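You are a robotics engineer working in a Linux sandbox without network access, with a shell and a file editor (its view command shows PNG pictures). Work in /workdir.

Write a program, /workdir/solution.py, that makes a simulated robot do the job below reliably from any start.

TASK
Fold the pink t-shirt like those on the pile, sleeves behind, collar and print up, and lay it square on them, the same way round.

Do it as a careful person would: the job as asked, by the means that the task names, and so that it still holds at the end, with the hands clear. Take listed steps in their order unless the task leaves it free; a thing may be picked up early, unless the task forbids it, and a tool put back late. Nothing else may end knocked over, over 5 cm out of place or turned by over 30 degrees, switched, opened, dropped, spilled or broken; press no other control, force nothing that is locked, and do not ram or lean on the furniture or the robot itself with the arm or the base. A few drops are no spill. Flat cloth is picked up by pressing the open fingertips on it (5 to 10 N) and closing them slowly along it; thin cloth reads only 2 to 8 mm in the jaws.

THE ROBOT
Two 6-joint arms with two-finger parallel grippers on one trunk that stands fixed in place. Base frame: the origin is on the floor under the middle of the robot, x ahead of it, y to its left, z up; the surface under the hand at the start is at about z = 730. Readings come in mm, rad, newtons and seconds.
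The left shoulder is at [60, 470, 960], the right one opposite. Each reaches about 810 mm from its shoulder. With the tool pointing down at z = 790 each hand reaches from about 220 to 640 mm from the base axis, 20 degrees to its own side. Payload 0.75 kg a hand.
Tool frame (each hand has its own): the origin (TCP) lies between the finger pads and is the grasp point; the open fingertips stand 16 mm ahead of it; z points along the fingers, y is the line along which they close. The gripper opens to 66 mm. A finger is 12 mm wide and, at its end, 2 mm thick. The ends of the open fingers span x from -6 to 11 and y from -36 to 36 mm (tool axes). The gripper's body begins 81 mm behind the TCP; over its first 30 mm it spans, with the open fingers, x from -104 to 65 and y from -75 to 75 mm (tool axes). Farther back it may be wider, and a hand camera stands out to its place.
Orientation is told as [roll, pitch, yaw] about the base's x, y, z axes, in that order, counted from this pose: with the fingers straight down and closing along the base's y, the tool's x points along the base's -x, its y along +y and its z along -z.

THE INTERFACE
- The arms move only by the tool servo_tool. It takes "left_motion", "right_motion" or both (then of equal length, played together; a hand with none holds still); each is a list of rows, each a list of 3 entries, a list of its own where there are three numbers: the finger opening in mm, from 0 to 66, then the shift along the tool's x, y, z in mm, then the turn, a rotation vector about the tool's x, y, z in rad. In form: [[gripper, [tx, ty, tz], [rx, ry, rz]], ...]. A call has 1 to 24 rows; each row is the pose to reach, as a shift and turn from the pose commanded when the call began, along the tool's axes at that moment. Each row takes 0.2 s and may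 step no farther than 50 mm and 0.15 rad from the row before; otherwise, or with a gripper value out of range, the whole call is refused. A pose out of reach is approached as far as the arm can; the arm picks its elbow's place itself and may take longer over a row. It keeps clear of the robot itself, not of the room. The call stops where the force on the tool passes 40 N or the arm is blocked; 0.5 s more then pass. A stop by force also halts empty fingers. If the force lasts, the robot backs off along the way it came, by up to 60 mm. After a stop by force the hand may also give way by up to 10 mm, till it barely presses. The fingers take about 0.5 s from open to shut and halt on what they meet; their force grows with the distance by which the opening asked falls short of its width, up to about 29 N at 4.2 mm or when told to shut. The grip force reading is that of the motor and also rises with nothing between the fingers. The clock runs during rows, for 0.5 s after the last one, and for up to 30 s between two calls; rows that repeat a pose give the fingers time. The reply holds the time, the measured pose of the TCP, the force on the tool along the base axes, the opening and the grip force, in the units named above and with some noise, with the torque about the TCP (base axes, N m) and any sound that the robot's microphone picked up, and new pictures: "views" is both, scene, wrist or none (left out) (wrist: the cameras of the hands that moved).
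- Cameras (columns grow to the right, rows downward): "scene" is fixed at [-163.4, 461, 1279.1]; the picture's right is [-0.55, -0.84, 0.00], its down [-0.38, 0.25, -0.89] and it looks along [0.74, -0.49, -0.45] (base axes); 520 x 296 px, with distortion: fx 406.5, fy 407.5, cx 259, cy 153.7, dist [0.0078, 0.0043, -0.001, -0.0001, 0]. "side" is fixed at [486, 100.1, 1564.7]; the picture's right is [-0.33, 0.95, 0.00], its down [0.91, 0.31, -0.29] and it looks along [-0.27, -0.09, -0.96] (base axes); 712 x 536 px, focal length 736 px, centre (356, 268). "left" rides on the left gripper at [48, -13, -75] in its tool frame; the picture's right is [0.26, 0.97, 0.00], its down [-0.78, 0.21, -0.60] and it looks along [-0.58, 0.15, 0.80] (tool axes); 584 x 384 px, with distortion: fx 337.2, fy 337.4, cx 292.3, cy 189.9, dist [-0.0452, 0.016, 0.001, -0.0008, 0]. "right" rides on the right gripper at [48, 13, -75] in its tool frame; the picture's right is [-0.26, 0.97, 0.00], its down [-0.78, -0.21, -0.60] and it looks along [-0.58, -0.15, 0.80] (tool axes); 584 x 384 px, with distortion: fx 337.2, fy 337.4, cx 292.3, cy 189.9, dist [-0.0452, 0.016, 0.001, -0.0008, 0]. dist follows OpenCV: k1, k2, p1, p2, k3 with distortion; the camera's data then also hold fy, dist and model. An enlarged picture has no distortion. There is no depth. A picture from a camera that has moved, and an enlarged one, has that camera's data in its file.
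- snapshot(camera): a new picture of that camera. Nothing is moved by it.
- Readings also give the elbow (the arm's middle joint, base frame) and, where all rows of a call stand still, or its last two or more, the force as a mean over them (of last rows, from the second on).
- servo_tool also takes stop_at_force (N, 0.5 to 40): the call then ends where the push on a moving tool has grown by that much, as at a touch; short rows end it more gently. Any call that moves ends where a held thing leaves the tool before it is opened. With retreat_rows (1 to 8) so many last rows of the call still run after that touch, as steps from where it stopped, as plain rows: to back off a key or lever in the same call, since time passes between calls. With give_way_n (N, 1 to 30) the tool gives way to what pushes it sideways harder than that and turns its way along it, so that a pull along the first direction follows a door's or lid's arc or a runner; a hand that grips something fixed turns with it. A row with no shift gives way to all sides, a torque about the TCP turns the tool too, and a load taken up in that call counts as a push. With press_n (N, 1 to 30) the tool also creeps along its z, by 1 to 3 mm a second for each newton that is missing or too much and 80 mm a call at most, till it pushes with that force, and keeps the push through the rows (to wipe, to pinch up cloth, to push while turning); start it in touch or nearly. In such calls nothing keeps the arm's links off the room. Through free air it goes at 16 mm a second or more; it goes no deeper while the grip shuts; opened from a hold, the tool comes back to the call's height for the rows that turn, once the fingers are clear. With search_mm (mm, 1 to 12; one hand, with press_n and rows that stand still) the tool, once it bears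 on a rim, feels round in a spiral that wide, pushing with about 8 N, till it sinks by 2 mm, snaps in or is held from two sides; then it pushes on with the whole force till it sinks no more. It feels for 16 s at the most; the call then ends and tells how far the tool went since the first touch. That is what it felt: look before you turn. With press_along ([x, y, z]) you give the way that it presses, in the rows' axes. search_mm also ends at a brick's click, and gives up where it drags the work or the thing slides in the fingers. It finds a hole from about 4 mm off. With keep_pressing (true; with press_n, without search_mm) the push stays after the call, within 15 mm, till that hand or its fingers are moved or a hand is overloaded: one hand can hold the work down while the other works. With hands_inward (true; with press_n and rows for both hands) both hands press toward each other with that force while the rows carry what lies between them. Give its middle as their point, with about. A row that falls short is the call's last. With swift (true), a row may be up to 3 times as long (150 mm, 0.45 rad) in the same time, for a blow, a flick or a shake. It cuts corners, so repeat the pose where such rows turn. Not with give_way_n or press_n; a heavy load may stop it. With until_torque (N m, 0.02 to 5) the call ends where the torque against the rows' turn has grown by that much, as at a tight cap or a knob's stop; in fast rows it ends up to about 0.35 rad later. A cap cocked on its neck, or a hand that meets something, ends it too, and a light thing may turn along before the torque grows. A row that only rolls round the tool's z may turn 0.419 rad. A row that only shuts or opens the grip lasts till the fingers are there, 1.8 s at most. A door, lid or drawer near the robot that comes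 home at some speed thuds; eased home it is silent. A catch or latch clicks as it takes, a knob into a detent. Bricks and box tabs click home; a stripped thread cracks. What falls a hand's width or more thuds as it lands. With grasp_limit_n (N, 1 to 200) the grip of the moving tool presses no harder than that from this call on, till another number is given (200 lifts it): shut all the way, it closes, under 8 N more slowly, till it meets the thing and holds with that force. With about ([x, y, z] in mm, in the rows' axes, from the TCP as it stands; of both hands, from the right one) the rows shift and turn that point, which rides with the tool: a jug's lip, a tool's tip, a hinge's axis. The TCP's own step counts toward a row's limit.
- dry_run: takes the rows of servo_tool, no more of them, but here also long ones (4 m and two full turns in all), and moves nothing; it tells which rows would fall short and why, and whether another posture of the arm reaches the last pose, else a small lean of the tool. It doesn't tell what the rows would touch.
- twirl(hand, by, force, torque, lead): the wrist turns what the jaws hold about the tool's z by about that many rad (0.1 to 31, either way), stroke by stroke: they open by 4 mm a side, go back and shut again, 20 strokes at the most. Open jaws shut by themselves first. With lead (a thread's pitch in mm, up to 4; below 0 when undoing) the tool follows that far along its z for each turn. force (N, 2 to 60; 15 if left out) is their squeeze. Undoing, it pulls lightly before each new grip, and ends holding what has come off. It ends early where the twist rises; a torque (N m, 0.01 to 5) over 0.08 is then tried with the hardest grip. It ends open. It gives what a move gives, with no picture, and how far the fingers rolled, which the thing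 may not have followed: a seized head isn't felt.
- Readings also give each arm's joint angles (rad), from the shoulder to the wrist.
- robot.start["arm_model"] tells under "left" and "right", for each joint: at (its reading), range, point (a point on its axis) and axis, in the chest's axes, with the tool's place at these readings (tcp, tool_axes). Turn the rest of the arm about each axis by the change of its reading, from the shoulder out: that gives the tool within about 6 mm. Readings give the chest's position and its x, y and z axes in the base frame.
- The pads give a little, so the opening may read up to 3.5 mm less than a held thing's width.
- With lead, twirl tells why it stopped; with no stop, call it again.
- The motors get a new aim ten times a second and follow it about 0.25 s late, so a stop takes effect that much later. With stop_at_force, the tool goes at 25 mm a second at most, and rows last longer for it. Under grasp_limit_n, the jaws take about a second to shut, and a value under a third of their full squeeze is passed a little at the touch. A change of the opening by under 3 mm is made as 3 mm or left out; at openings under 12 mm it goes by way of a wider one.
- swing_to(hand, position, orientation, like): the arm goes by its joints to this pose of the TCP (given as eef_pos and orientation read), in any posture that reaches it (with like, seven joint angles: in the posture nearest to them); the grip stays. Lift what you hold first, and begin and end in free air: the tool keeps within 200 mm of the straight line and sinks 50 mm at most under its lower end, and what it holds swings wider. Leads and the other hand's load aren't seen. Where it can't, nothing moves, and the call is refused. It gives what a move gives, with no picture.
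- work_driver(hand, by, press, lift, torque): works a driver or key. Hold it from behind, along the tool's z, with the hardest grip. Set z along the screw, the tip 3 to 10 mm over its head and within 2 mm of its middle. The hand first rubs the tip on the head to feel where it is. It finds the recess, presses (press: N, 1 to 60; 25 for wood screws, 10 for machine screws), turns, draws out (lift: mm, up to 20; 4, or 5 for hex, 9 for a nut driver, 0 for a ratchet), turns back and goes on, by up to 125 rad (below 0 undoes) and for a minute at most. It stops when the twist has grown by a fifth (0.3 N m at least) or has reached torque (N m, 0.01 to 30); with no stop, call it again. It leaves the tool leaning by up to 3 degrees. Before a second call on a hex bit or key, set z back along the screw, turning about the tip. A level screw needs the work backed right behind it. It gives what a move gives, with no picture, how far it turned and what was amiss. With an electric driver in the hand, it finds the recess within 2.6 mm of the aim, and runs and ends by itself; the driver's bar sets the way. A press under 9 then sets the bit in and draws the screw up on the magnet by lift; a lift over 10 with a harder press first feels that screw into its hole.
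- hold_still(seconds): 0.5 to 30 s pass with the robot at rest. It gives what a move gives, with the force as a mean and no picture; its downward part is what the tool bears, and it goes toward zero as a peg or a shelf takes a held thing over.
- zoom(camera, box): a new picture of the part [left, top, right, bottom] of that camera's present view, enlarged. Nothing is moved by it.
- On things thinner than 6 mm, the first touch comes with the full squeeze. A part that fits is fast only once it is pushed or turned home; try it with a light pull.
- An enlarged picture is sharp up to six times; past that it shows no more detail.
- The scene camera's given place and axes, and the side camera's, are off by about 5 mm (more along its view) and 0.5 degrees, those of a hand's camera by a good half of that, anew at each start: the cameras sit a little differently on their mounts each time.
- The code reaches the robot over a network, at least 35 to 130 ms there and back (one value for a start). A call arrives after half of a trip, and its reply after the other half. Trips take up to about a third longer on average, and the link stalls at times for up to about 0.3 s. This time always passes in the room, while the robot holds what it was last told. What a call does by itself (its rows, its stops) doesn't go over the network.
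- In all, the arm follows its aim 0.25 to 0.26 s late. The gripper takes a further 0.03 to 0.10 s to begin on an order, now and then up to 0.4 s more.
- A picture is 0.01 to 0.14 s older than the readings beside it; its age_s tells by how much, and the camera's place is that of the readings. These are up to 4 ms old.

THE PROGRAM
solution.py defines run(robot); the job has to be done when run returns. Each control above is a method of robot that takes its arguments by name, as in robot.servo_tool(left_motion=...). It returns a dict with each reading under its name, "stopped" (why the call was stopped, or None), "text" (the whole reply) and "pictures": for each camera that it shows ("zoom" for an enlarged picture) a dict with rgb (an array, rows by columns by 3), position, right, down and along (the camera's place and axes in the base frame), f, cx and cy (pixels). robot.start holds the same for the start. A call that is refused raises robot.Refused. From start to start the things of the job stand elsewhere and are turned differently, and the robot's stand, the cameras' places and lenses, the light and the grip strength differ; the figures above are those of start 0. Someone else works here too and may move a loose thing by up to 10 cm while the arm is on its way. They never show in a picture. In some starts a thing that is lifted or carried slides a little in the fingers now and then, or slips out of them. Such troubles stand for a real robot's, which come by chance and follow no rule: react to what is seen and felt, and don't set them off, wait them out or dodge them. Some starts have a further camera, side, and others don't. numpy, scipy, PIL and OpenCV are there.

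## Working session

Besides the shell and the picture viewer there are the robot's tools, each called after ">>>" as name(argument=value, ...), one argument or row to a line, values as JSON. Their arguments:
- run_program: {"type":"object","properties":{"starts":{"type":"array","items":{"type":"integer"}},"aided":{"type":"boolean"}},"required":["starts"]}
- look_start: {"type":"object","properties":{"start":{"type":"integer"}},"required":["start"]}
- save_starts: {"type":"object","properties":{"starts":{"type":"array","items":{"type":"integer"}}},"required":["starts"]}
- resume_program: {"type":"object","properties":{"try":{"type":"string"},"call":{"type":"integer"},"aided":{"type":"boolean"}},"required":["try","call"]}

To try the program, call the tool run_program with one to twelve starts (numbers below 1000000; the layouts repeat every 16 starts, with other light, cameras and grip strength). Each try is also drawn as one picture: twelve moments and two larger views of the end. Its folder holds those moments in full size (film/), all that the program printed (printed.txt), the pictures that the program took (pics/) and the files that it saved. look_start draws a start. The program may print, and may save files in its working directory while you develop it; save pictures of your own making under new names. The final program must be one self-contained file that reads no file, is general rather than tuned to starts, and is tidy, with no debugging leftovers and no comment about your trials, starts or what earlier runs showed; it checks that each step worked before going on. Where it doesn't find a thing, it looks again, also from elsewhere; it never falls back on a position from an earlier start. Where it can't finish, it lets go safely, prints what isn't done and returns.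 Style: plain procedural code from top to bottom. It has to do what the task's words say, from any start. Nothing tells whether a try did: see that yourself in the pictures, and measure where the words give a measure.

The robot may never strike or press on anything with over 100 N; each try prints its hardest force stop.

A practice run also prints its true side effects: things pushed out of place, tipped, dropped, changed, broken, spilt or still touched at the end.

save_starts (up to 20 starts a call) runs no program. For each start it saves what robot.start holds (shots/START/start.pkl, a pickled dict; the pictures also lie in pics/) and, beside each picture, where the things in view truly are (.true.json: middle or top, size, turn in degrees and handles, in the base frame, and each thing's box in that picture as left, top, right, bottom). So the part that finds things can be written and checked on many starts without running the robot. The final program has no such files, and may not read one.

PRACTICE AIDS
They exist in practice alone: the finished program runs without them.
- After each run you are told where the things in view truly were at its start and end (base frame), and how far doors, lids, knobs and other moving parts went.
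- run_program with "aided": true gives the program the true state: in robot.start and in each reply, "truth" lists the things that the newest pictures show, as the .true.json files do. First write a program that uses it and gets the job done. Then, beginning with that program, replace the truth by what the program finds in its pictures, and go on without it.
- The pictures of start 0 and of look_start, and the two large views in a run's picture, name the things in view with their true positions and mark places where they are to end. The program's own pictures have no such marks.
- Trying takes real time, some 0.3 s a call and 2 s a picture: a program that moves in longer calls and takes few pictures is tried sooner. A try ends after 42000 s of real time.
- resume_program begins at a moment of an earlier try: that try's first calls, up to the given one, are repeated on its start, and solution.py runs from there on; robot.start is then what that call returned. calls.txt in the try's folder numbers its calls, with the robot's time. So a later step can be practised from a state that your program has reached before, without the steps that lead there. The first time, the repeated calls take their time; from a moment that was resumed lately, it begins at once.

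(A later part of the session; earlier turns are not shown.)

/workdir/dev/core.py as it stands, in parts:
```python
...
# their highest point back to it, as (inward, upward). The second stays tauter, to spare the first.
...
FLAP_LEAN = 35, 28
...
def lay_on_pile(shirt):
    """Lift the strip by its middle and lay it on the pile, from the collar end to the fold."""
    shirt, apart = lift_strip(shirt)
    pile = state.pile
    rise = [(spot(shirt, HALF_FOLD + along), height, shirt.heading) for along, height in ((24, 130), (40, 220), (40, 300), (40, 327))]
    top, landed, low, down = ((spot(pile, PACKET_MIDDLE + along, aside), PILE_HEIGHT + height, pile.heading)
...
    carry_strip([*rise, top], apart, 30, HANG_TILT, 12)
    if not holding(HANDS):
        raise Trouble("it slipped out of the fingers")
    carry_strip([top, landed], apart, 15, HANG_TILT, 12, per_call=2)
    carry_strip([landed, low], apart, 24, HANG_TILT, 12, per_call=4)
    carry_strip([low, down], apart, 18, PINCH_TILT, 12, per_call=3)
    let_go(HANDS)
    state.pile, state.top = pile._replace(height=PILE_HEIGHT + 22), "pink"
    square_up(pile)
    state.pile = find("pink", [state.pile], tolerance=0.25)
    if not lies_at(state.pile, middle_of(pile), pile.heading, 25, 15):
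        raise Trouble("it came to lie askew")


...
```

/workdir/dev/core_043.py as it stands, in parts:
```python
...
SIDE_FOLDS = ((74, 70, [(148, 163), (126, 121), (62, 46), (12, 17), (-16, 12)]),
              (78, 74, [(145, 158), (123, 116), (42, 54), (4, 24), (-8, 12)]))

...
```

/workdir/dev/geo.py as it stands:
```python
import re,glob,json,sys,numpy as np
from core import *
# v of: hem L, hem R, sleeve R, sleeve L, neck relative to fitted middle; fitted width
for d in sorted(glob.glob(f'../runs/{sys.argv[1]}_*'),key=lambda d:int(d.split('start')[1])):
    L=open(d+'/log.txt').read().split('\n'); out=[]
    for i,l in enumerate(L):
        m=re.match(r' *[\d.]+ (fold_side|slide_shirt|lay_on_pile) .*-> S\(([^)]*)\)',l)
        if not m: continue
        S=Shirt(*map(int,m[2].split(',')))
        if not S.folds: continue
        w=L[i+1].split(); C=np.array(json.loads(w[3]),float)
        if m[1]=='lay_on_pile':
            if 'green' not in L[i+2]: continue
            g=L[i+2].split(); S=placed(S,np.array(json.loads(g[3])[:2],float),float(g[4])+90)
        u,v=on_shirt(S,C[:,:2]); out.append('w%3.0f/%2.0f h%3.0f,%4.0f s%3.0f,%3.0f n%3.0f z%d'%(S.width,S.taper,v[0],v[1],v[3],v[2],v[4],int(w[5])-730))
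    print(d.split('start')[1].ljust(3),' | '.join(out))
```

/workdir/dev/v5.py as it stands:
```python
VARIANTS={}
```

>>> run_program(
  starts=[99,107,108,109,110,111,112,113,114,116,117,118],
  aided=true,
)

```text
start 99: the program ran to its end; ended at 170 s after 157 calls; force stops 0; side effects: none; picture: runs/049_start99/film.png
truly, at the start (base frame, mm): stencilled pink t-shirt middle [424.0, 12.0, 732.0], its own corners (two of the hem, then the upper outer ends) [[192.0, 177.0, 732.0], [193.0, -156.0, 732.0], [540.0, -240.0, 733.0], [537.0, 265.0, 733.0]], the middle of its top edge [627.0, 13.0, 732.0], 100% lying open; folded green t-shirt middle [439.0, -446.0, 761.0], turned -109.0 degrees
truly, at the end (base frame, mm): stencilled pink t-shirt middle [410.0, -440.0, 787.0], its own corners (two of the hem, then the upper outer ends) [[475.0, -443.0, 777.0], [463.0, -474.0, 777.0], [486.0, -426.0, 788.0], [460.0, -500.0, 779.0]], the middle of its top edge [521.0, -497.0, 773.0], 29% lying open; folded green t-shirt middle [429.0, -444.0, 761.0], turned -110.0 degrees; folded yellow t-shirt middle [436.0, -443.0, 740.0], turned -112.0 degrees
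L 3 {}
t 170.2

start 107: the program ran to its end; ended at 195 s after 178 calls; force stops 0; side effects: none; picture: runs/049_start107/film.png
truly, at the start (base frame, mm): stencilled pink t-shirt middle [464.0, -64.0, 732.0], its own corners (two of the hem, then the upper outer ends) [[233.0, 103.0, 732.0], [232.0, -230.0, 732.0], [578.0, -317.0, 733.0], [579.0, 188.0, 733.0]], the middle of its top edge [667.0, -64.0, 732.0], 100% lying open
truly, at the end (base frame, mm): stencilled pink t-shirt middle [452.0, -510.0, 788.0], its own corners (two of the hem, then the upper outer ends) [[536.0, -451.0, 776.0], [509.0, -544.0, 776.0], [533.0, -485.0, 785.0], [475.0, -519.0, 776.0]], the middle of its top edge [564.0, -505.0, 773.0], 28% lying open; folded green t-shirt middle [470.0, -507.0, 761.0], turned -88.0 degrees; folded yellow t-shirt middle [481.0, -503.0, 740.0], turned -91.0 degrees
L 11 {}
t 194.7

start 108: the program ran to its end; ended at 212 s after 179 calls; force stops 0; side effects: none; picture: runs/049_start108/film.png
truly, at the start (base frame, mm): stencilled pink t-shirt middle [481.0, 138.0, 732.0], its own corners (two of the hem, then the upper outer ends) [[270.0, 330.0, 732.0], [232.0, -1.0, 732.0], [567.0, -125.0, 733.0], [623.0, 376.0, 733.0]], the middle of its top edge [683.0, 116.0, 732.0], 100% lying open; folded green t-shirt middle [540.0, -391.0, 761.0], turned -115.0 degrees; folded yellow t-shirt middle [549.0, -386.0, 740.0], turned -118.0 degrees
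truly, at the end (base frame, mm): stencilled pink t-shirt middle [543.0, -381.0, 787.0], its own corners (two of the hem, then the upper outer ends) [[613.0, -360.0, 781.0], [586.0, -412.0, 776.0], [620.0, -369.0, 787.0], [597.0, -424.0, 772.0]], the middle of its top edge [662.0, -422.0, 773.0], 29% lying open; folded green t-shirt middle [559.0, -385.0, 761.0], turned -99.0 degrees; folded yellow t-shirt middle [559.0, -388.0, 740.0], turned -98.0 degrees; shut orange tin middle [358.0, -658.0, 740.0], turned -110.0 degrees
L 12 {}
t 212.2

start 109: the program ran to its end; ended at 207 s after 178 calls; force stops 0; side effects: none; picture: runs/049_start109/film.png
truly, at the start (base frame, mm): stencilled pink t-shirt middle [499.0, -105.0, 732.0], its own corners (two of the hem, then the upper outer ends) [[305.0, 103.0, 732.0], [239.0, -223.0, 732.0], [562.0, -375.0, 733.0], [661.0, 120.0, 733.0]], the middle of its top edge [698.0, -145.0, 732.0], 100% lying open; folded green t-shirt middle [474.0, -528.0, 761.0], turned -60.0 degrees; folded yellow t-shirt middle [480.0, -524.0, 740.0], turned -63.0 degrees
truly, at the end (base frame, mm): stencilled pink t-shirt middle [486.0, -518.0, 789.0], its own corners (two of the hem, then the upper outer ends) [[543.0, -477.0, 773.0], [564.0, -512.0, 776.0], [523.0, -452.0, 802.0], [559.0, -535.0, 787.0]], the middle of its top edge [584.0, -473.0, 776.0], 25% lying open; folded green t-shirt middle [501.0, -507.0, 761.0], turned -61.0 degrees; folded yellow t-shirt middle [508.0, -503.0, 740.0], turned -64.0 degrees
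L 13 {}
t 207.2

start 110: the program ran to its end; ended at 172 s after 156 calls; force stops 0; side effects: none; picture: runs/049_start110/film.png
truly, at the start (base frame, mm): stencilled pink t-shirt middle [449.0, -34.0, 732.0], its own corners (two of the hem, then the upper outer ends) [[225.0, 142.0, 732.0], [211.0, -191.0, 732.0], [553.0, -291.0, 733.0], [574.0, 213.0, 733.0]], the middle of its top edge [652.0, -43.0, 732.0], 100% lying open; folded green t-shirt middle [383.0, -454.0, 761.0], turned -99.0 degrees; folded yellow t-shirt middle [393.0, -457.0, 740.0], turned -101.0 degrees
truly, at the end (base frame, mm): stencilled pink t-shirt middle [369.0, -450.0, 787.0], its own corners (two of the hem, then the upper outer ends) [[448.0, -434.0, 781.0], [427.0, -495.0, 776.0], [448.0, -431.0, 792.0], [428.0, -502.0, 778.0]], the middle of its top edge [482.0, -471.0, 773.0], 26% lying open; folded green t-shirt middle [380.0, -451.0, 761.0], turned -97.0 degrees; folded yellow t-shirt middle [391.0, -454.0, 740.0], turned -98.0 degrees
L 14 {}
t 172.2

start 111: the program ran to its end; ended at 190 s after 168 calls; force stops 0; side effects: none; picture: runs/049_start111/film.png
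truly, at the start (base frame, mm): stencilled pink t-shirt middle [453.0, 49.0, 732.0], its own corners (two of the hem, then the upper outer ends) [[213.0, 203.0, 732.0], [231.0, -130.0, 732.0], [582.0, -196.0, 733.0], [554.0, 308.0, 733.0]], the middle of its top edge [656.0, 61.0, 732.0], 100% lying open; folded green t-shirt middle [433.0, -476.0, 761.0], turned -78.0 degrees; folded yellow t-shirt middle [444.0, -463.0, 740.0], turned -81.0 degrees
truly, at the end (base frame, mm): stencilled pink t-shirt middle [439.0, -463.0, 788.0], its own corners (two of the hem, then the upper outer ends) [[508.0, -417.0, 775.0], [504.0, -451.0, 773.0], [476.0, -398.0, 798.0], [499.0, -453.0, 791.0]], the middle of its top edge [552.0, -443.0, 780.0], 25% lying open; folded green t-shirt middle [455.0, -466.0, 761.0], turned -75.0 degrees; folded yellow t-shirt middle [466.0, -453.0, 740.0], turned -78.0 degrees; shut orange tin middle [308.0, -708.0, 740.0], turned -110.0 degrees
L 15 {}
t 190.3

start 112: the program ran to its end; ended at 178 s after 161 calls; force stops 0; side effects: none; picture: runs/049_start112/film.png
truly, at the start (base frame, mm): stencilled pink t-shirt middle [451.0, 90.0, 732.0], its own corners (two of the hem, then the upper outer ends) [[248.0, 291.0, 732.0], [196.0, -38.0, 732.0], [525.0, -177.0, 733.0], [604.0, 322.0, 733.0]], the middle of its top edge [651.0, 59.0, 732.0], 100% lying open; folded green t-shirt middle [438.0, -336.0, 761.0], turned -99.0 degrees; folded yellow t-shirt middle [448.0, -339.0, 740.0], turned -101.0 degrees
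truly, at the end (base frame, mm): stencilled pink t-shirt middle [422.0, -340.0, 788.0], its own corners (two of the hem, then the upper outer ends) [[482.0, -309.0, 783.0], [498.0, -382.0, 775.0], [479.0, -304.0, 790.0], [478.0, -341.0, 772.0]], the middle of its top edge [530.0, -365.0, 773.0], 28% lying open; folded green t-shirt middle [436.0, -342.0, 761.0], turned -93.0 degrees; folded yellow t-shirt middle [447.0, -343.0, 740.0], turned -96.0 degrees; shut orange tin middle [308.0, -608.0, 740.0], turned -110.0 degrees; shut green tin middle [357.0, -675.0, 740.0], turned -85.0 degrees; shut purple tin middle [250.0, -670.0, 740.0], turned -78.0 degrees
L 0 {}
t 177.6

start 113: the program ran to its end; ended at 168 s after 159 calls; force stops 0; side effects: none; picture: runs/049_start113/film.png
truly, at the start (base frame, mm): stencilled pink t-shirt middle [463.0, 142.0, 732.0], its own corners (two of the hem, then the upper outer ends) [[226.0, 301.0, 732.0], [237.0, -32.0, 732.0], [586.0, -106.0, 733.0], [569.0, 398.0, 733.0]], the middle of its top edge [666.0, 149.0, 732.0], 100% lying open; folded green t-shirt middle [475.0, -314.0, 761.0], turned -61.0 degrees; folded yellow t-shirt middle [481.0, -309.0, 740.0], turned -64.0 degrees
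truly, at the end (base frame, mm): stencilled pink t-shirt middle [461.0, -315.0, 788.0], its own corners (two of the hem, then the upper outer ends) [[498.0, -234.0, 773.0], [529.0, -293.0, 785.0], [496.0, -265.0, 792.0], [501.0, -286.0, 781.0]], the middle of its top edge [570.0, -285.0, 777.0], 28% lying open; folded green t-shirt middle [484.0, -306.0, 761.0], turned -58.0 degrees; folded yellow t-shirt middle [490.0, -301.0, 740.0], turned -61.0 degrees; shut orange tin middle [358.0, -608.0, 740.0], turned -110.0 degrees; shut purple tin middle [300.0, -670.0, 740.0], turned -78.0 degrees; shut green tin middle [407.0, -675.0, 740.0], turned -85.0 degrees
L 1 {}
t 167.8

start 114: the program ran to its end; ended at 194 s after 169 calls; force stops 0; side effects: none; picture: runs/049_start114/film.png
truly, at the start (base frame, mm): stencilled pink t-shirt middle [446.0, -35.0, 732.0], its own corners (two of the hem, then the upper outer ends) [[213.0, 130.0, 732.0], [216.0, -203.0, 732.0], [563.0, -286.0, 733.0], [559.0, 218.0, 733.0]], the middle of its top edge [649.0, -34.0, 732.0], 100% lying open; folded green t-shirt middle [422.0, -545.0, 761.0], turned -60.0 degrees; folded yellow t-shirt middle [428.0, -540.0, 740.0], turned -62.0 degrees
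truly, at the end (base frame, mm): stencilled pink t-shirt middle [390.0, -546.0, 787.0], its own corners (two of the hem, then the upper outer ends) [[438.0, -468.0, 779.0], [472.0, -528.0, 779.0], [421.0, -477.0, 798.0], [431.0, -516.0, 773.0]], the middle of its top edge [474.0, -480.0, 773.0], 27% lying open; folded green t-shirt middle [409.0, -538.0, 761.0], turned -51.0 degrees; folded yellow t-shirt middle [415.0, -534.0, 740.0], turned -56.0 degrees
L 2 {}
t 193.8

start 116: the program ran to its end; ended at 178 s after 161 calls; force stops 0; side effects: none; picture: runs/049_start116/film.png
truly, at the start (base frame, mm): stencilled pink t-shirt middle [428.0, 103.0, 732.0], its own corners (two of the hem, then the upper outer ends) [[196.0, 269.0, 732.0], [197.0, -64.0, 732.0], [544.0, -149.0, 733.0], [542.0, 356.0, 733.0]], the middle of its top edge [631.0, 104.0, 732.0], 100% lying open; folded green t-shirt middle [378.0, -385.0, 761.0], turned -91.0 degrees; folded yellow t-shirt middle [388.0, -383.0, 740.0], turned -93.0 degrees
truly, at the end (base frame, mm): stencilled pink t-shirt middle [371.0, -377.0, 785.0], its own corners (two of the hem, then the upper outer ends) [[441.0, -339.0, 778.0], [444.0, -411.0, 776.0], [441.0, -374.0, 779.0], [437.0, -401.0, 778.0]], the middle of its top edge [490.0, -393.0, 773.0], 30% lying open; folded yellow t-shirt middle [400.0, -386.0, 740.0], turned -96.0 degrees; shut orange tin middle [308.0, -658.0, 740.0], turned -110.0 degrees
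L 4 {}
t 178.3

start 117: the program ran to its end; ended at 206 s after 190 calls; force stops 0; side effects: none; picture: runs/049_start117/film.png
truly, at the start (base frame, mm): stencilled pink t-shirt middle [497.0, -88.0, 732.0], its own corners (two of the hem, then the upper outer ends) [[298.0, 116.0, 732.0], [240.0, -212.0, 732.0], [567.0, -356.0, 733.0], [653.0, 141.0, 733.0]], the middle of its top edge [697.0, -123.0, 732.0], 100% lying open; folded green t-shirt middle [502.0, -547.0, 761.0], turned -69.0 degrees; folded yellow t-shirt middle [511.0, -538.0, 740.0], turned -72.0 degrees
truly, at the end (base frame, mm): stencilled pink t-shirt middle [507.0, -532.0, 787.0], its own corners (two of the hem, then the upper outer ends) [[567.0, -441.0, 776.0], [581.0, -523.0, 782.0], [555.0, -469.0, 786.0], [561.0, -548.0, 784.0]], the middle of its top edge [613.0, -494.0, 773.0], 27% lying open; folded green t-shirt middle [528.0, -529.0, 761.0], turned -66.0 degrees; folded yellow t-shirt middle [537.0, -521.0, 740.0], turned -70.0 degrees
L 5 {}
t 205.7

start 118: the program ran to its end; ended at 167 s after 155 calls; force stops 0; side effects: none; picture: runs/049_start118/film.png
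truly, at the start (base frame, mm): stencilled pink t-shirt middle [465.0, 115.0, 732.0], its own corners (two of the hem, then the upper outer ends) [[226.0, 271.0, 732.0], [242.0, -62.0, 732.0], [592.0, -131.0, 733.0], [568.0, 373.0, 733.0]], the middle of its top edge [668.0, 125.0, 732.0], 100% lying open; folded green t-shirt middle [398.0, -393.0, 761.0], turned -101.0 degrees; folded yellow t-shirt middle [407.0, -395.0, 740.0], turned -104.0 degrees
truly, at the end (base frame, mm): stencilled pink t-shirt middle [391.0, -384.0, 787.0], its own corners (two of the hem, then the upper outer ends) [[476.0, -361.0, 777.0], [451.0, -397.0, 777.0], [449.0, -347.0, 794.0], [438.0, -418.0, 785.0]], the middle of its top edge [505.0, -412.0, 773.0], 27% lying open; folded green t-shirt middle [412.0, -387.0, 761.0], turned -100.0 degrees; folded yellow t-shirt middle [423.0, -390.0, 740.0], turned -103.0 degrees; shut orange tin middle [308.0, -658.0, 740.0], turned -110.0 degrees
L 6 {}
t 167.0
```

```bash
cd /workdir/dev; rm -f a.png; cp core.py core_049.py; python3 me.py 049 | cut -c1-130; python3 geo.py 049
```

```text
049_99  size 192x240 w 177/182/191 edges L +4 R -0 N +4 F +8 out  5, 4 fill 0.89 neck 104,-19 h40 
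049_107  size 196x225 w 170/188/196 edges L +4 R +4 N -2 F -2 out  7, 3 fill 0.88 neck  93, -0 h45 
049_108  size 199x245 w 174/185/199 edges L +6 R +4 N +6 F+10 out  4,11 fill 0.86 neck 107,-21 h39 
049_109  size 178x234 w 154/168/176 edges L-10 R -2 N+10 F -6 out  4, 7 fill 0.86 neck  89,-11 h46 
049_110  size 194x235 w 161/180/193 edges L +0 R +4 N +2 F +4 out  8, 6 fill 0.85 neck 103, -6 h38 
049_111  size 171x231 w 164/164/171 edges L-10 R -8 N -0 F +2 out  4, 2 fill 0.91 neck  99, -4 h42 
049_112  size 199x240 w 176/190/195 edges L +8 R +2 N +4 F +6 out  7, 4 fill 0.87 neck  95,-19 h44 
049_113  size 205x227 w 186/191/204 edges L+16 R -0 N +2 F -4 out 10, 5 fill 0.86 neck  84,-28 h42 
049_114  size 193x227 w 156/179/193 edges L+12 R -8 N +6 F -8 out  9, 4 fill 0.82 neck  86,  4 h39 CUT 
049_116  size 218x237 w 179/202/217 edges L+18 R+12 N+10 F -2 out  9, 6 fill 0.85 neck 101, -1 h38 CUT 
049_117  size 198x223 w 163/186/197 edges L +2 R +8 N +8 F-14 out  4,10 fill 0.86 neck  91, -3 h44 
049_118  size 194x235 w 186/182/188 edges L -6 R+10 N +4 F +2 out  4, 9 fill 0.87 neck  95, -9 h40 
99  w 78/-4 h 28,-178 s-66,-264 n-17 z23 | w 83/ 2 h 12, -23 s-72, 36 n-14 z27 | w 85/-1 h 23, -17 s-67, 41 n-10 z22 | w 87/12 h 17, -17 s-42, 36 n-19 z82
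107 w 77/-1 h 26,-174 s-63,-259 n -8 z23 | w 83/-1 h 24, -34 s-70, 33 n  3 z33 | w 86/-5 h 25, -30 s-66, 31 n -1 z27 | w 82/24 h 54, -38 s-12, 19 n -0 z87
108 w 76/ 0 h 36,-169 s-67,-257 n -7 z26 | w 84/-1 h 35, -32 s-66, 55 n  1 z30 | w 83/-1 h 16, -29 s-68, 47 n -9 z23 | w 87/17 h 32, -22 s-33, 25 n-21 z81
109 w 73/ 2 h 11,-176 s-61,-264 n-16 z24 | w 79/-3 h  9, -40 s-77, 22 n -6 z28 | w 80/-5 h  9, -35 s-76, 23 n -4 z27 | w 72/20 h  6, -34 s-53, 37 n-11 z88
110 w 75/-2 h 28,-171 s-64,-257 n-13 z23 | w 78/-4 h  7, -28 s-86, 30 n  2 z32 | w 77/-6 h 12, -16 s-89, 25 n-10 z32 | w 77/24 h 27, -38 s-44, 28 n -6 z80
111 w 77/-3 h 36,-177 s -9,-265 n-16 z26 | w 79/-5 h 30, -25 s-22, 31 n -6 z26 | w 79/-5 h 27, -14 s-16, 39 n -2 z25 | w 79/ 9 h 33,   1 s  0, 60 n -4 z84
112 w 84/-1 h 42,-171 s 10,-256 n -9 z22 | w 84/-7 h 35, -39 s -4, 38 n -3 z27 | w 82/-3 h 20, -34 s-10, 28 n-11 z24 | w 80/23 h 36, -36 s  4, 40 n-19 z86
113 w 84/ 0 h 26,-175 s -3,-254 n -8 z20 | w 85/-6 h 27, -43 s -6, 45 n-11 z30 | w 86/-5 h 21, -42 s -6, 44 n-11 z29 | w 96/ 4 h 53, -12 s  9, 29 n-28 z84
114 w 72/-1 h 38,-167 s 31,-261 n-12 z26 | w 79/-8 h 33, -32 s 21, 25 n  1 z30 | w 78/-9 h 29, -27 s 21, 27 n -4 z27 | w 81/19 h 35, -31 s  4, 39 n  4 z81
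116 w 78/ 5 h 32,-171 s-56,-255 n -7 z24 | w 89/ 3 h 24, -35 s-54, 46 n  1 z26 | w 90/ 4 h 18, -31 s-57, 44 n -2 z23 | w 88/25 h 50, -22 s-12, 15 n -1 z80
117 w 75/ 2 h 30,-176 s-60,-261 n-12 z28 | w 80/ 0 h 21, -27 s-72, 43 n -2 z27 | w 81/-3 h 21, -18 s-70, 44 n -5 z23 | w 80/22 h 64, -15 s-31, 43 n -3 z86
118 w 82/ 0 h 27,-176 s-50,-259 n -7 z21 | w 83/-4 h 31, -40 s-66, 31 n -5 z31 | w 84/-8 h 31, -38 s-67, 29 n -9 z23 | w 82/ 6 h 37,  -3 s-27, 45 n -9 z82
```

View /workdir/dev/a.png

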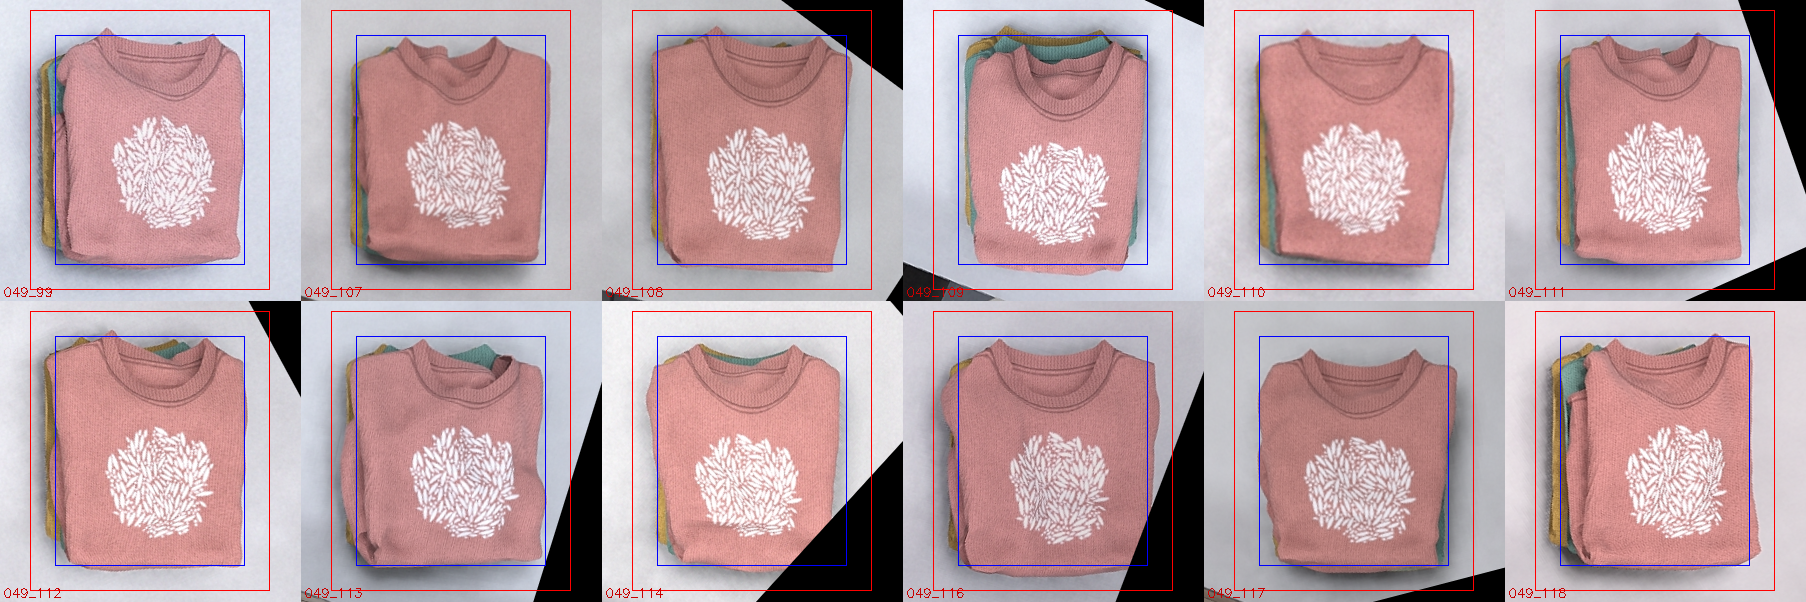

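```bash
cd /workdir/dev; python3 - <<'E'
s=open('core.py').read()
s=s.replace("SIDE_FOLDS = ((70, 68, [(148, 163), (126, 121),","SIDE_FOLDS = ((73, 69, [(160, 177), (134, 130),").replace("              (77, 75, [","              (78, 74, [")
s=s.replace("((142, 3, 280), (72, 3, 200), (-48, 2, 70), (-97, 0, 18))","((138, 3, 280), (68, 3, 200), (-52, 2, 70), (-96, 0, 18))")
open('core.py','w').write(s)
E
diff core_049.py core.py; cat core.py tail.py v5.py > ../solution.py
```

```text
49,50c49,50
< SIDE_FOLDS = ((70, 68, [(148, 163), (126, 121), (62, 46), (12, 17), (-16, 12)]),
<               (77, 75, [(145, 158), (123, 116), (42, 54), (4, 24), (-8, 12)]))
---
> SIDE_FOLDS = ((73, 69, [(160, 177), (134, 130), (62, 46), (12, 17), (-16, 12)]),
>               (78, 74, [(145, 158), (123, 116), (42, 54), (4, 24), (-8, 12)]))
769c769
<                               for along, aside, height in ((142, 3, 280), (72, 3, 200), (-48, 2, 70), (-97, 0, 18)))
---
>                               for along, aside, height in ((138, 3, 280), (68, 3, 200), (-52, 2, 70), (-96, 0, 18)))
```

>>> run_program(
  starts=[115,119,120,121,122,123,124,125,126,127,128,129],
  aided=true,
)

```text
start 115: the program ran to its end; ended at 183 s after 161 calls; force stops 0; side effects: none; picture: runs/050_start115/film.png
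truly, at the start (base frame, mm): stencilled pink t-shirt middle [424.0, 12.0, 732.0], its own corners (two of the hem, then the upper outer ends) [[192.0, 177.0, 732.0], [193.0, -156.0, 732.0], [540.0, -240.0, 733.0], [537.0, 265.0, 733.0]], the middle of its top edge [627.0, 13.0, 732.0], 100% lying open; folded green t-shirt middle [439.0, -446.0, 761.0], turned -109.0 degrees; folded yellow t-shirt middle [449.0, -443.0, 740.0], turned -112.0 degrees
truly, at the end (base frame, mm): stencilled pink t-shirt middle [432.0, -433.0, 788.0], its own corners (two of the hem, then the upper outer ends) [[522.0, -413.0, 773.0], [502.0, -472.0, 779.0], [498.0, -414.0, 794.0], [448.0, -503.0, 782.0]], the middle of its top edge [545.0, -466.0, 773.0], 26% lying open; folded green t-shirt middle [454.0, -442.0, 761.0], turned -103.0 degrees; folded yellow t-shirt middle [464.0, -444.0, 740.0], turned -106.0 degrees; shut orange tin middle [258.0, -708.0, 740.0], turned -110.0 degrees
L 3 {}
t 183.1

start 119: the program ran to its end; ended at 183 s after 160 calls; force stops 0; side effects: none; picture: runs/050_start119/film.png
truly, at the start (base frame, mm): stencilled pink t-shirt middle [463.0, 129.0, 732.0], its own corners (two of the hem, then the upper outer ends) [[204.0, 248.0, 732.0], [268.0, -79.0, 732.0], [624.0, -96.0, 732.0], [527.0, 399.0, 733.0]], the middle of its top edge [662.0, 169.0, 732.0], 100% lying open; folded green t-shirt middle [440.0, -347.0, 761.0], turned -86.0 degrees; folded yellow t-shirt middle [452.0, -340.0, 740.0], turned -89.0 degrees
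truly, at the end (base frame, mm): stencilled pink t-shirt middle [423.0, -353.0, 785.0], its own corners (two of the hem, then the upper outer ends) [[496.0, -254.0, 771.0], [505.0, -402.0, 777.0], [481.0, -314.0, 785.0], [481.0, -336.0, 776.0]], the middle of its top edge [543.0, -366.0, 773.0], 30% lying open; folded green t-shirt middle [437.0, -350.0, 761.0], turned -86.0 degrees; folded yellow t-shirt middle [449.0, -343.0, 740.0], turned -88.0 degrees; shut orange tin middle [308.0, -608.0, 740.0], turned -110.0 degrees; shut green tin middle [357.0, -675.0, 740.0], turned -85.0 degrees; shut purple tin middle [250.0, -670.0, 740.0], turned -78.0 degrees
L 7 {}
t 182.6

start 120: the program ran to its end; ended at 194 s after 176 calls; force stops 0; side effects: none; picture: runs/050_start120/film.png
truly, at the start (base frame, mm): stencilled pink t-shirt middle [417.0, -122.0, 732.0], its own corners (two of the hem, then the upper outer ends) [[180.0, 37.0, 732.0], [191.0, -295.0, 732.0], [540.0, -370.0, 733.0], [522.0, 134.0, 732.0]], the middle of its top edge [620.0, -115.0, 732.0], 100% lying open; folded green t-shirt middle [430.0, -580.0, 761.0], turned -84.0 degrees; folded yellow t-shirt middle [442.0, -571.0, 740.0], turned -87.0 degrees
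truly, at the end (base frame, mm): stencilled pink t-shirt middle [433.0, -567.0, 789.0], its own corners (two of the hem, then the upper outer ends) [[513.0, -510.0, 773.0], [515.0, -609.0, 776.0], [481.0, -544.0, 794.0], [463.0, -587.0, 796.0]], the middle of its top edge [547.0, -567.0, 773.0], 26% lying open; folded green t-shirt middle [452.0, -570.0, 761.0], turned -84.0 degrees; folded yellow t-shirt middle [466.0, -562.0, 740.0], turned -88.0 degrees
L 8 {}
t 194.2

start 121: the program ran to its end; ended at 198 s after 167 calls; force stops 0; side effects: none; picture: runs/050_start121/film.png
truly, at the start (base frame, mm): stencilled pink t-shirt middle [440.0, 121.0, 732.0], its own corners (two of the hem, then the upper outer ends) [[242.0, 326.0, 732.0], [183.0, -2.0, 732.0], [508.0, -148.0, 733.0], [598.0, 349.0, 733.0]], the middle of its top edge [640.0, 85.0, 732.0], 100% lying open
truly, at the end (base frame, mm): stencilled pink t-shirt middle [485.0, -411.0, 789.0], its own corners (two of the hem, then the upper outer ends) [[549.0, -388.0, 773.0], [554.0, -452.0, 779.0], [538.0, -384.0, 797.0], [539.0, -413.0, 781.0]], the middle of its top edge [590.0, -434.0, 773.0], 25% lying open; folded green t-shirt middle [501.0, -421.0, 761.0], turned -101.0 degrees; folded yellow t-shirt middle [511.0, -423.0, 740.0], turned -103.0 degrees; shut orange tin middle [308.0, -658.0, 740.0], turned -110.0 degrees
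L 9 {}
t 197.6

start 122: the program ran to its end; ended at 174 s after 158 calls; force stops 0; side effects: none; picture: runs/050_start122/film.png
truly, at the start (base frame, mm): stencilled pink t-shirt middle [424.0, 167.0, 732.0], its own corners (two of the hem, then the upper outer ends) [[194.0, 335.0, 732.0], [191.0, 2.0, 732.0], [537.0, -86.0, 733.0], [541.0, 418.0, 733.0]], the middle of its top edge [627.0, 166.0, 732.0], 100% lying open; folded green t-shirt middle [399.0, -294.0, 761.0], turned -107.0 degrees; folded yellow t-shirt middle [408.0, -292.0, 740.0], turned -110.0 degrees
truly, at the end (base frame, mm): stencilled pink t-shirt middle [379.0, -294.0, 786.0], its own corners (two of the hem, then the upper outer ends) [[453.0, -278.0, 774.0], [431.0, -386.0, 773.0], [440.0, -259.0, 799.0], [430.0, -338.0, 777.0]], the middle of its top edge [489.0, -332.0, 773.0], 28% lying open; folded green t-shirt middle [396.0, -301.0, 761.0], turned -101.0 degrees; folded yellow t-shirt middle [406.0, -302.0, 740.0], turned -104.0 degrees; shut orange tin middle [308.0, -608.0, 740.0], turned -110.0 degrees; shut green tin middle [357.0, -675.0, 740.0], turned -85.0 degrees; shut purple tin middle [250.0, -670.0, 740.0], turned -78.0 degrees
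L 10 {}
t 173.8

start 123: the program ran to its end; ended at 201 s after 172 calls; force stops 0; side effects: none; picture: runs/050_start123/film.png
truly, at the start (base frame, mm): stencilled pink t-shirt middle [464.0, -64.0, 732.0], its own corners (two of the hem, then the upper outer ends) [[233.0, 103.0, 732.0], [232.0, -230.0, 732.0], [579.0, -316.0, 733.0], [579.0, 188.0, 733.0]], the middle of its top edge [667.0, -64.0, 732.0], 100% lying open; folded green t-shirt middle [453.0, -517.0, 761.0], turned -89.0 degrees; folded yellow t-shirt middle [463.0, -514.0, 740.0], turned -92.0 degrees
truly, at the end (base frame, mm): stencilled pink t-shirt middle [456.0, -502.0, 788.0], its own corners (two of the hem, then the upper outer ends) [[543.0, -442.0, 773.0], [518.0, -523.0, 774.0], [511.0, -459.0, 797.0], [510.0, -518.0, 784.0]], the middle of its top edge [564.0, -509.0, 773.0], 26% lying open; folded green t-shirt middle [470.0, -507.0, 761.0], turned -90.0 degrees; folded yellow t-shirt middle [481.0, -504.0, 740.0], turned -92.0 degrees
L 11 {}
t 200.8

start 124: the program ran to its end; ended at 199 s after 175 calls; force stops 0; side effects: none; picture: runs/050_start124/film.png
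truly, at the start (base frame, mm): stencilled pink t-shirt middle [481.0, 138.0, 732.0], its own corners (two of the hem, then the upper outer ends) [[270.0, 330.0, 732.0], [232.0, -1.0, 732.0], [567.0, -125.0, 733.0], [623.0, 376.0, 733.0]], the middle of its top edge [683.0, 116.0, 732.0], 100% lying open; folded green t-shirt middle [540.0, -391.0, 761.0], turned -115.0 degrees
truly, at the end (base frame, mm): stencilled pink t-shirt middle [545.0, -408.0, 788.0], its own corners (two of the hem, then the upper outer ends) [[617.0, -382.0, 773.0], [609.0, -455.0, 776.0], [610.0, -372.0, 789.0], [599.0, -407.0, 773.0]], the middle of its top edge [664.0, -440.0, 772.0], 28% lying open; folded green t-shirt middle [552.0, -404.0, 761.0], turned -96.0 degrees; folded yellow t-shirt middle [553.0, -402.0, 740.0], turned -95.0 degrees; shut orange tin middle [358.0, -658.0, 740.0], turned -110.0 degrees; shut purple tin middle [300.0, -720.0, 740.0], turned -78.0 degrees
L 12 {}
t 199.2

start 125: the program ran to its end; ended at 212 s after 179 calls; force stops 0; side effects: none; picture: runs/050_start125/film.png
truly, at the start (base frame, mm): stencilled pink t-shirt middle [499.0, -105.0, 732.0], its own corners (two of the hem, then the upper outer ends) [[305.0, 103.0, 732.0], [239.0, -223.0, 732.0], [562.0, -375.0, 733.0], [661.0, 120.0, 733.0]], the middle of its top edge [698.0, -145.0, 732.0], 100% lying open; folded green t-shirt middle [474.0, -528.0, 761.0], turned -60.0 degrees; folded yellow t-shirt middle [480.0, -524.0, 740.0], turned -63.0 degrees
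truly, at the end (base frame, mm): stencilled pink t-shirt middle [473.0, -525.0, 788.0], its own corners (two of the hem, then the upper outer ends) [[533.0, -451.0, 775.0], [566.0, -524.0, 774.0], [501.0, -459.0, 788.0], [488.0, -521.0, 781.0]], the middle of its top edge [583.0, -484.0, 773.0], 26% lying open; folded green t-shirt middle [498.0, -520.0, 761.0], turned -62.0 degrees; folded yellow t-shirt middle [505.0, -514.0, 740.0], turned -65.0 degrees
L 13 {}
t 212.2

start 126: the program ran to its end; ended at 104 s after 102 calls; force stops 1, the hardest at 40 N; side effects: none; picture: runs/050_start126/film.png
truly, at the start (base frame, mm): stencilled pink t-shirt middle [449.0, -34.0, 732.0], its own corners (two of the hem, then the upper outer ends) [[225.0, 142.0, 732.0], [211.0, -191.0, 732.0], [553.0, -291.0, 733.0], [574.0, 213.0, 733.0]], the middle of its top edge [652.0, -43.0, 732.0], 100% lying open; folded green t-shirt middle [383.0, -454.0, 761.0], turned -99.0 degrees; folded yellow t-shirt middle [393.0, -457.0, 740.0], turned -101.0 degrees
truly, at the end (base frame, mm): stencilled pink t-shirt middle [433.0, 117.0, 738.0], its own corners (two of the hem, then the upper outer ends) [[198.0, 126.0, 732.0], [212.0, 44.0, 732.0], [547.0, 164.0, 737.0], [544.0, 162.0, 731.0]], the middle of its top edge [628.0, 142.0, 732.0], 50% lying open; folded green t-shirt middle [382.0, -454.0, 761.0], turned -98.0 degrees; folded yellow t-shirt middle [392.0, -457.0, 740.0], turned -101.0 degrees
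L 14 {}
The pink t-shirt isn't folded square on the pile: an arm was stopped on its way.
t 103.7

start 127: the program ran to its end; ended at 173 s after 163 calls; force stops 0; side effects: none; picture: runs/050_start127/film.png
truly, at the start (base frame, mm): stencilled pink t-shirt middle [453.0, 49.0, 732.0], its own corners (two of the hem, then the upper outer ends) [[213.0, 203.0, 732.0], [231.0, -130.0, 732.0], [582.0, -196.0, 733.0], [554.0, 308.0, 733.0]], the middle of its top edge [656.0, 61.0, 732.0], 100% lying open
truly, at the end (base frame, mm): stencilled pink t-shirt middle [430.0, -468.0, 787.0], its own corners (two of the hem, then the upper outer ends) [[486.0, -419.0, 773.0], [506.0, -500.0, 778.0], [468.0, -420.0, 794.0], [497.0, -492.0, 778.0]], the middle of its top edge [550.0, -459.0, 773.0], 27% lying open; folded green t-shirt middle [454.0, -469.0, 761.0], turned -78.0 degrees; folded yellow t-shirt middle [465.0, -457.0, 740.0], turned -82.0 degrees; shut orange tin middle [308.0, -708.0, 740.0], turned -110.0 degrees
L 15 {}
t 172.5

start 128: the program ran to its end; ended at 172 s after 159 calls; force stops 0; side effects: none; picture: runs/050_start128/film.png
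truly, at the start (base frame, mm): stencilled pink t-shirt middle [451.0, 90.0, 732.0], its own corners (two of the hem, then the upper outer ends) [[248.0, 291.0, 732.0], [196.0, -38.0, 732.0], [525.0, -177.0, 733.0], [604.0, 321.0, 733.0]], the middle of its top edge [651.0, 58.0, 732.0], 100% lying open
truly, at the end (base frame, mm): stencilled pink t-shirt middle [422.0, -334.0, 786.0], its own corners (two of the hem, then the upper outer ends) [[499.0, -270.0, 775.0], [488.0, -410.0, 777.0], [485.0, -295.0, 791.0], [452.0, -371.0, 777.0]], the middle of its top edge [543.0, -351.0, 773.0], 29% lying open; folded green t-shirt middle [442.0, -335.0, 761.0], turned -92.0 degrees; folded yellow t-shirt middle [452.0, -331.0, 740.0], turned -94.0 degrees; shut orange tin middle [308.0, -608.0, 740.0], turned -110.0 degrees; shut green tin middle [357.0, -675.0, 740.0], turned -85.0 degrees; shut purple tin middle [250.0, -670.0, 740.0], turned -78.0 degrees
L 0 {}
t 172.4

start 129: the program ran to its end; ended at 193 s after 168 calls; force stops 0; side effects: none; picture: runs/050_start129/film.png
truly, at the start (base frame, mm): stencilled pink t-shirt middle [463.0, 142.0, 732.0], its own corners (two of the hem, then the upper outer ends) [[226.0, 301.0, 732.0], [237.0, -32.0, 732.0], [586.0, -106.0, 733.0], [569.0, 398.0, 733.0]], the middle of its top edge [666.0, 149.0, 732.0], 100% lying open; folded green t-shirt middle [475.0, -314.0, 761.0], turned -61.0 degrees; folded yellow t-shirt middle [481.0, -309.0, 740.0], turned -64.0 degrees
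truly, at the end (base frame, mm): stencilled pink t-shirt middle [472.0, -313.0, 786.0], its own corners (two of the hem, then the upper outer ends) [[483.0, -207.0, 774.0], [561.0, -319.0, 779.0], [519.0, -257.0, 773.0], [520.0, -314.0, 777.0]], the middle of its top edge [569.0, -250.0, 773.0], 30% lying open; folded green t-shirt middle [497.0, -305.0, 761.0], turned -54.0 degrees; folded yellow t-shirt middle [503.0, -300.0, 740.0], turned -58.0 degrees; shut orange tin middle [358.0, -608.0, 740.0], turned -110.0 degrees; shut purple tin middle [300.0, -670.0, 740.0], turned -78.0 degrees; shut green tin middle [407.0, -675.0, 740.0], turned -85.0 degrees
L 1 {}
t 192.7
```

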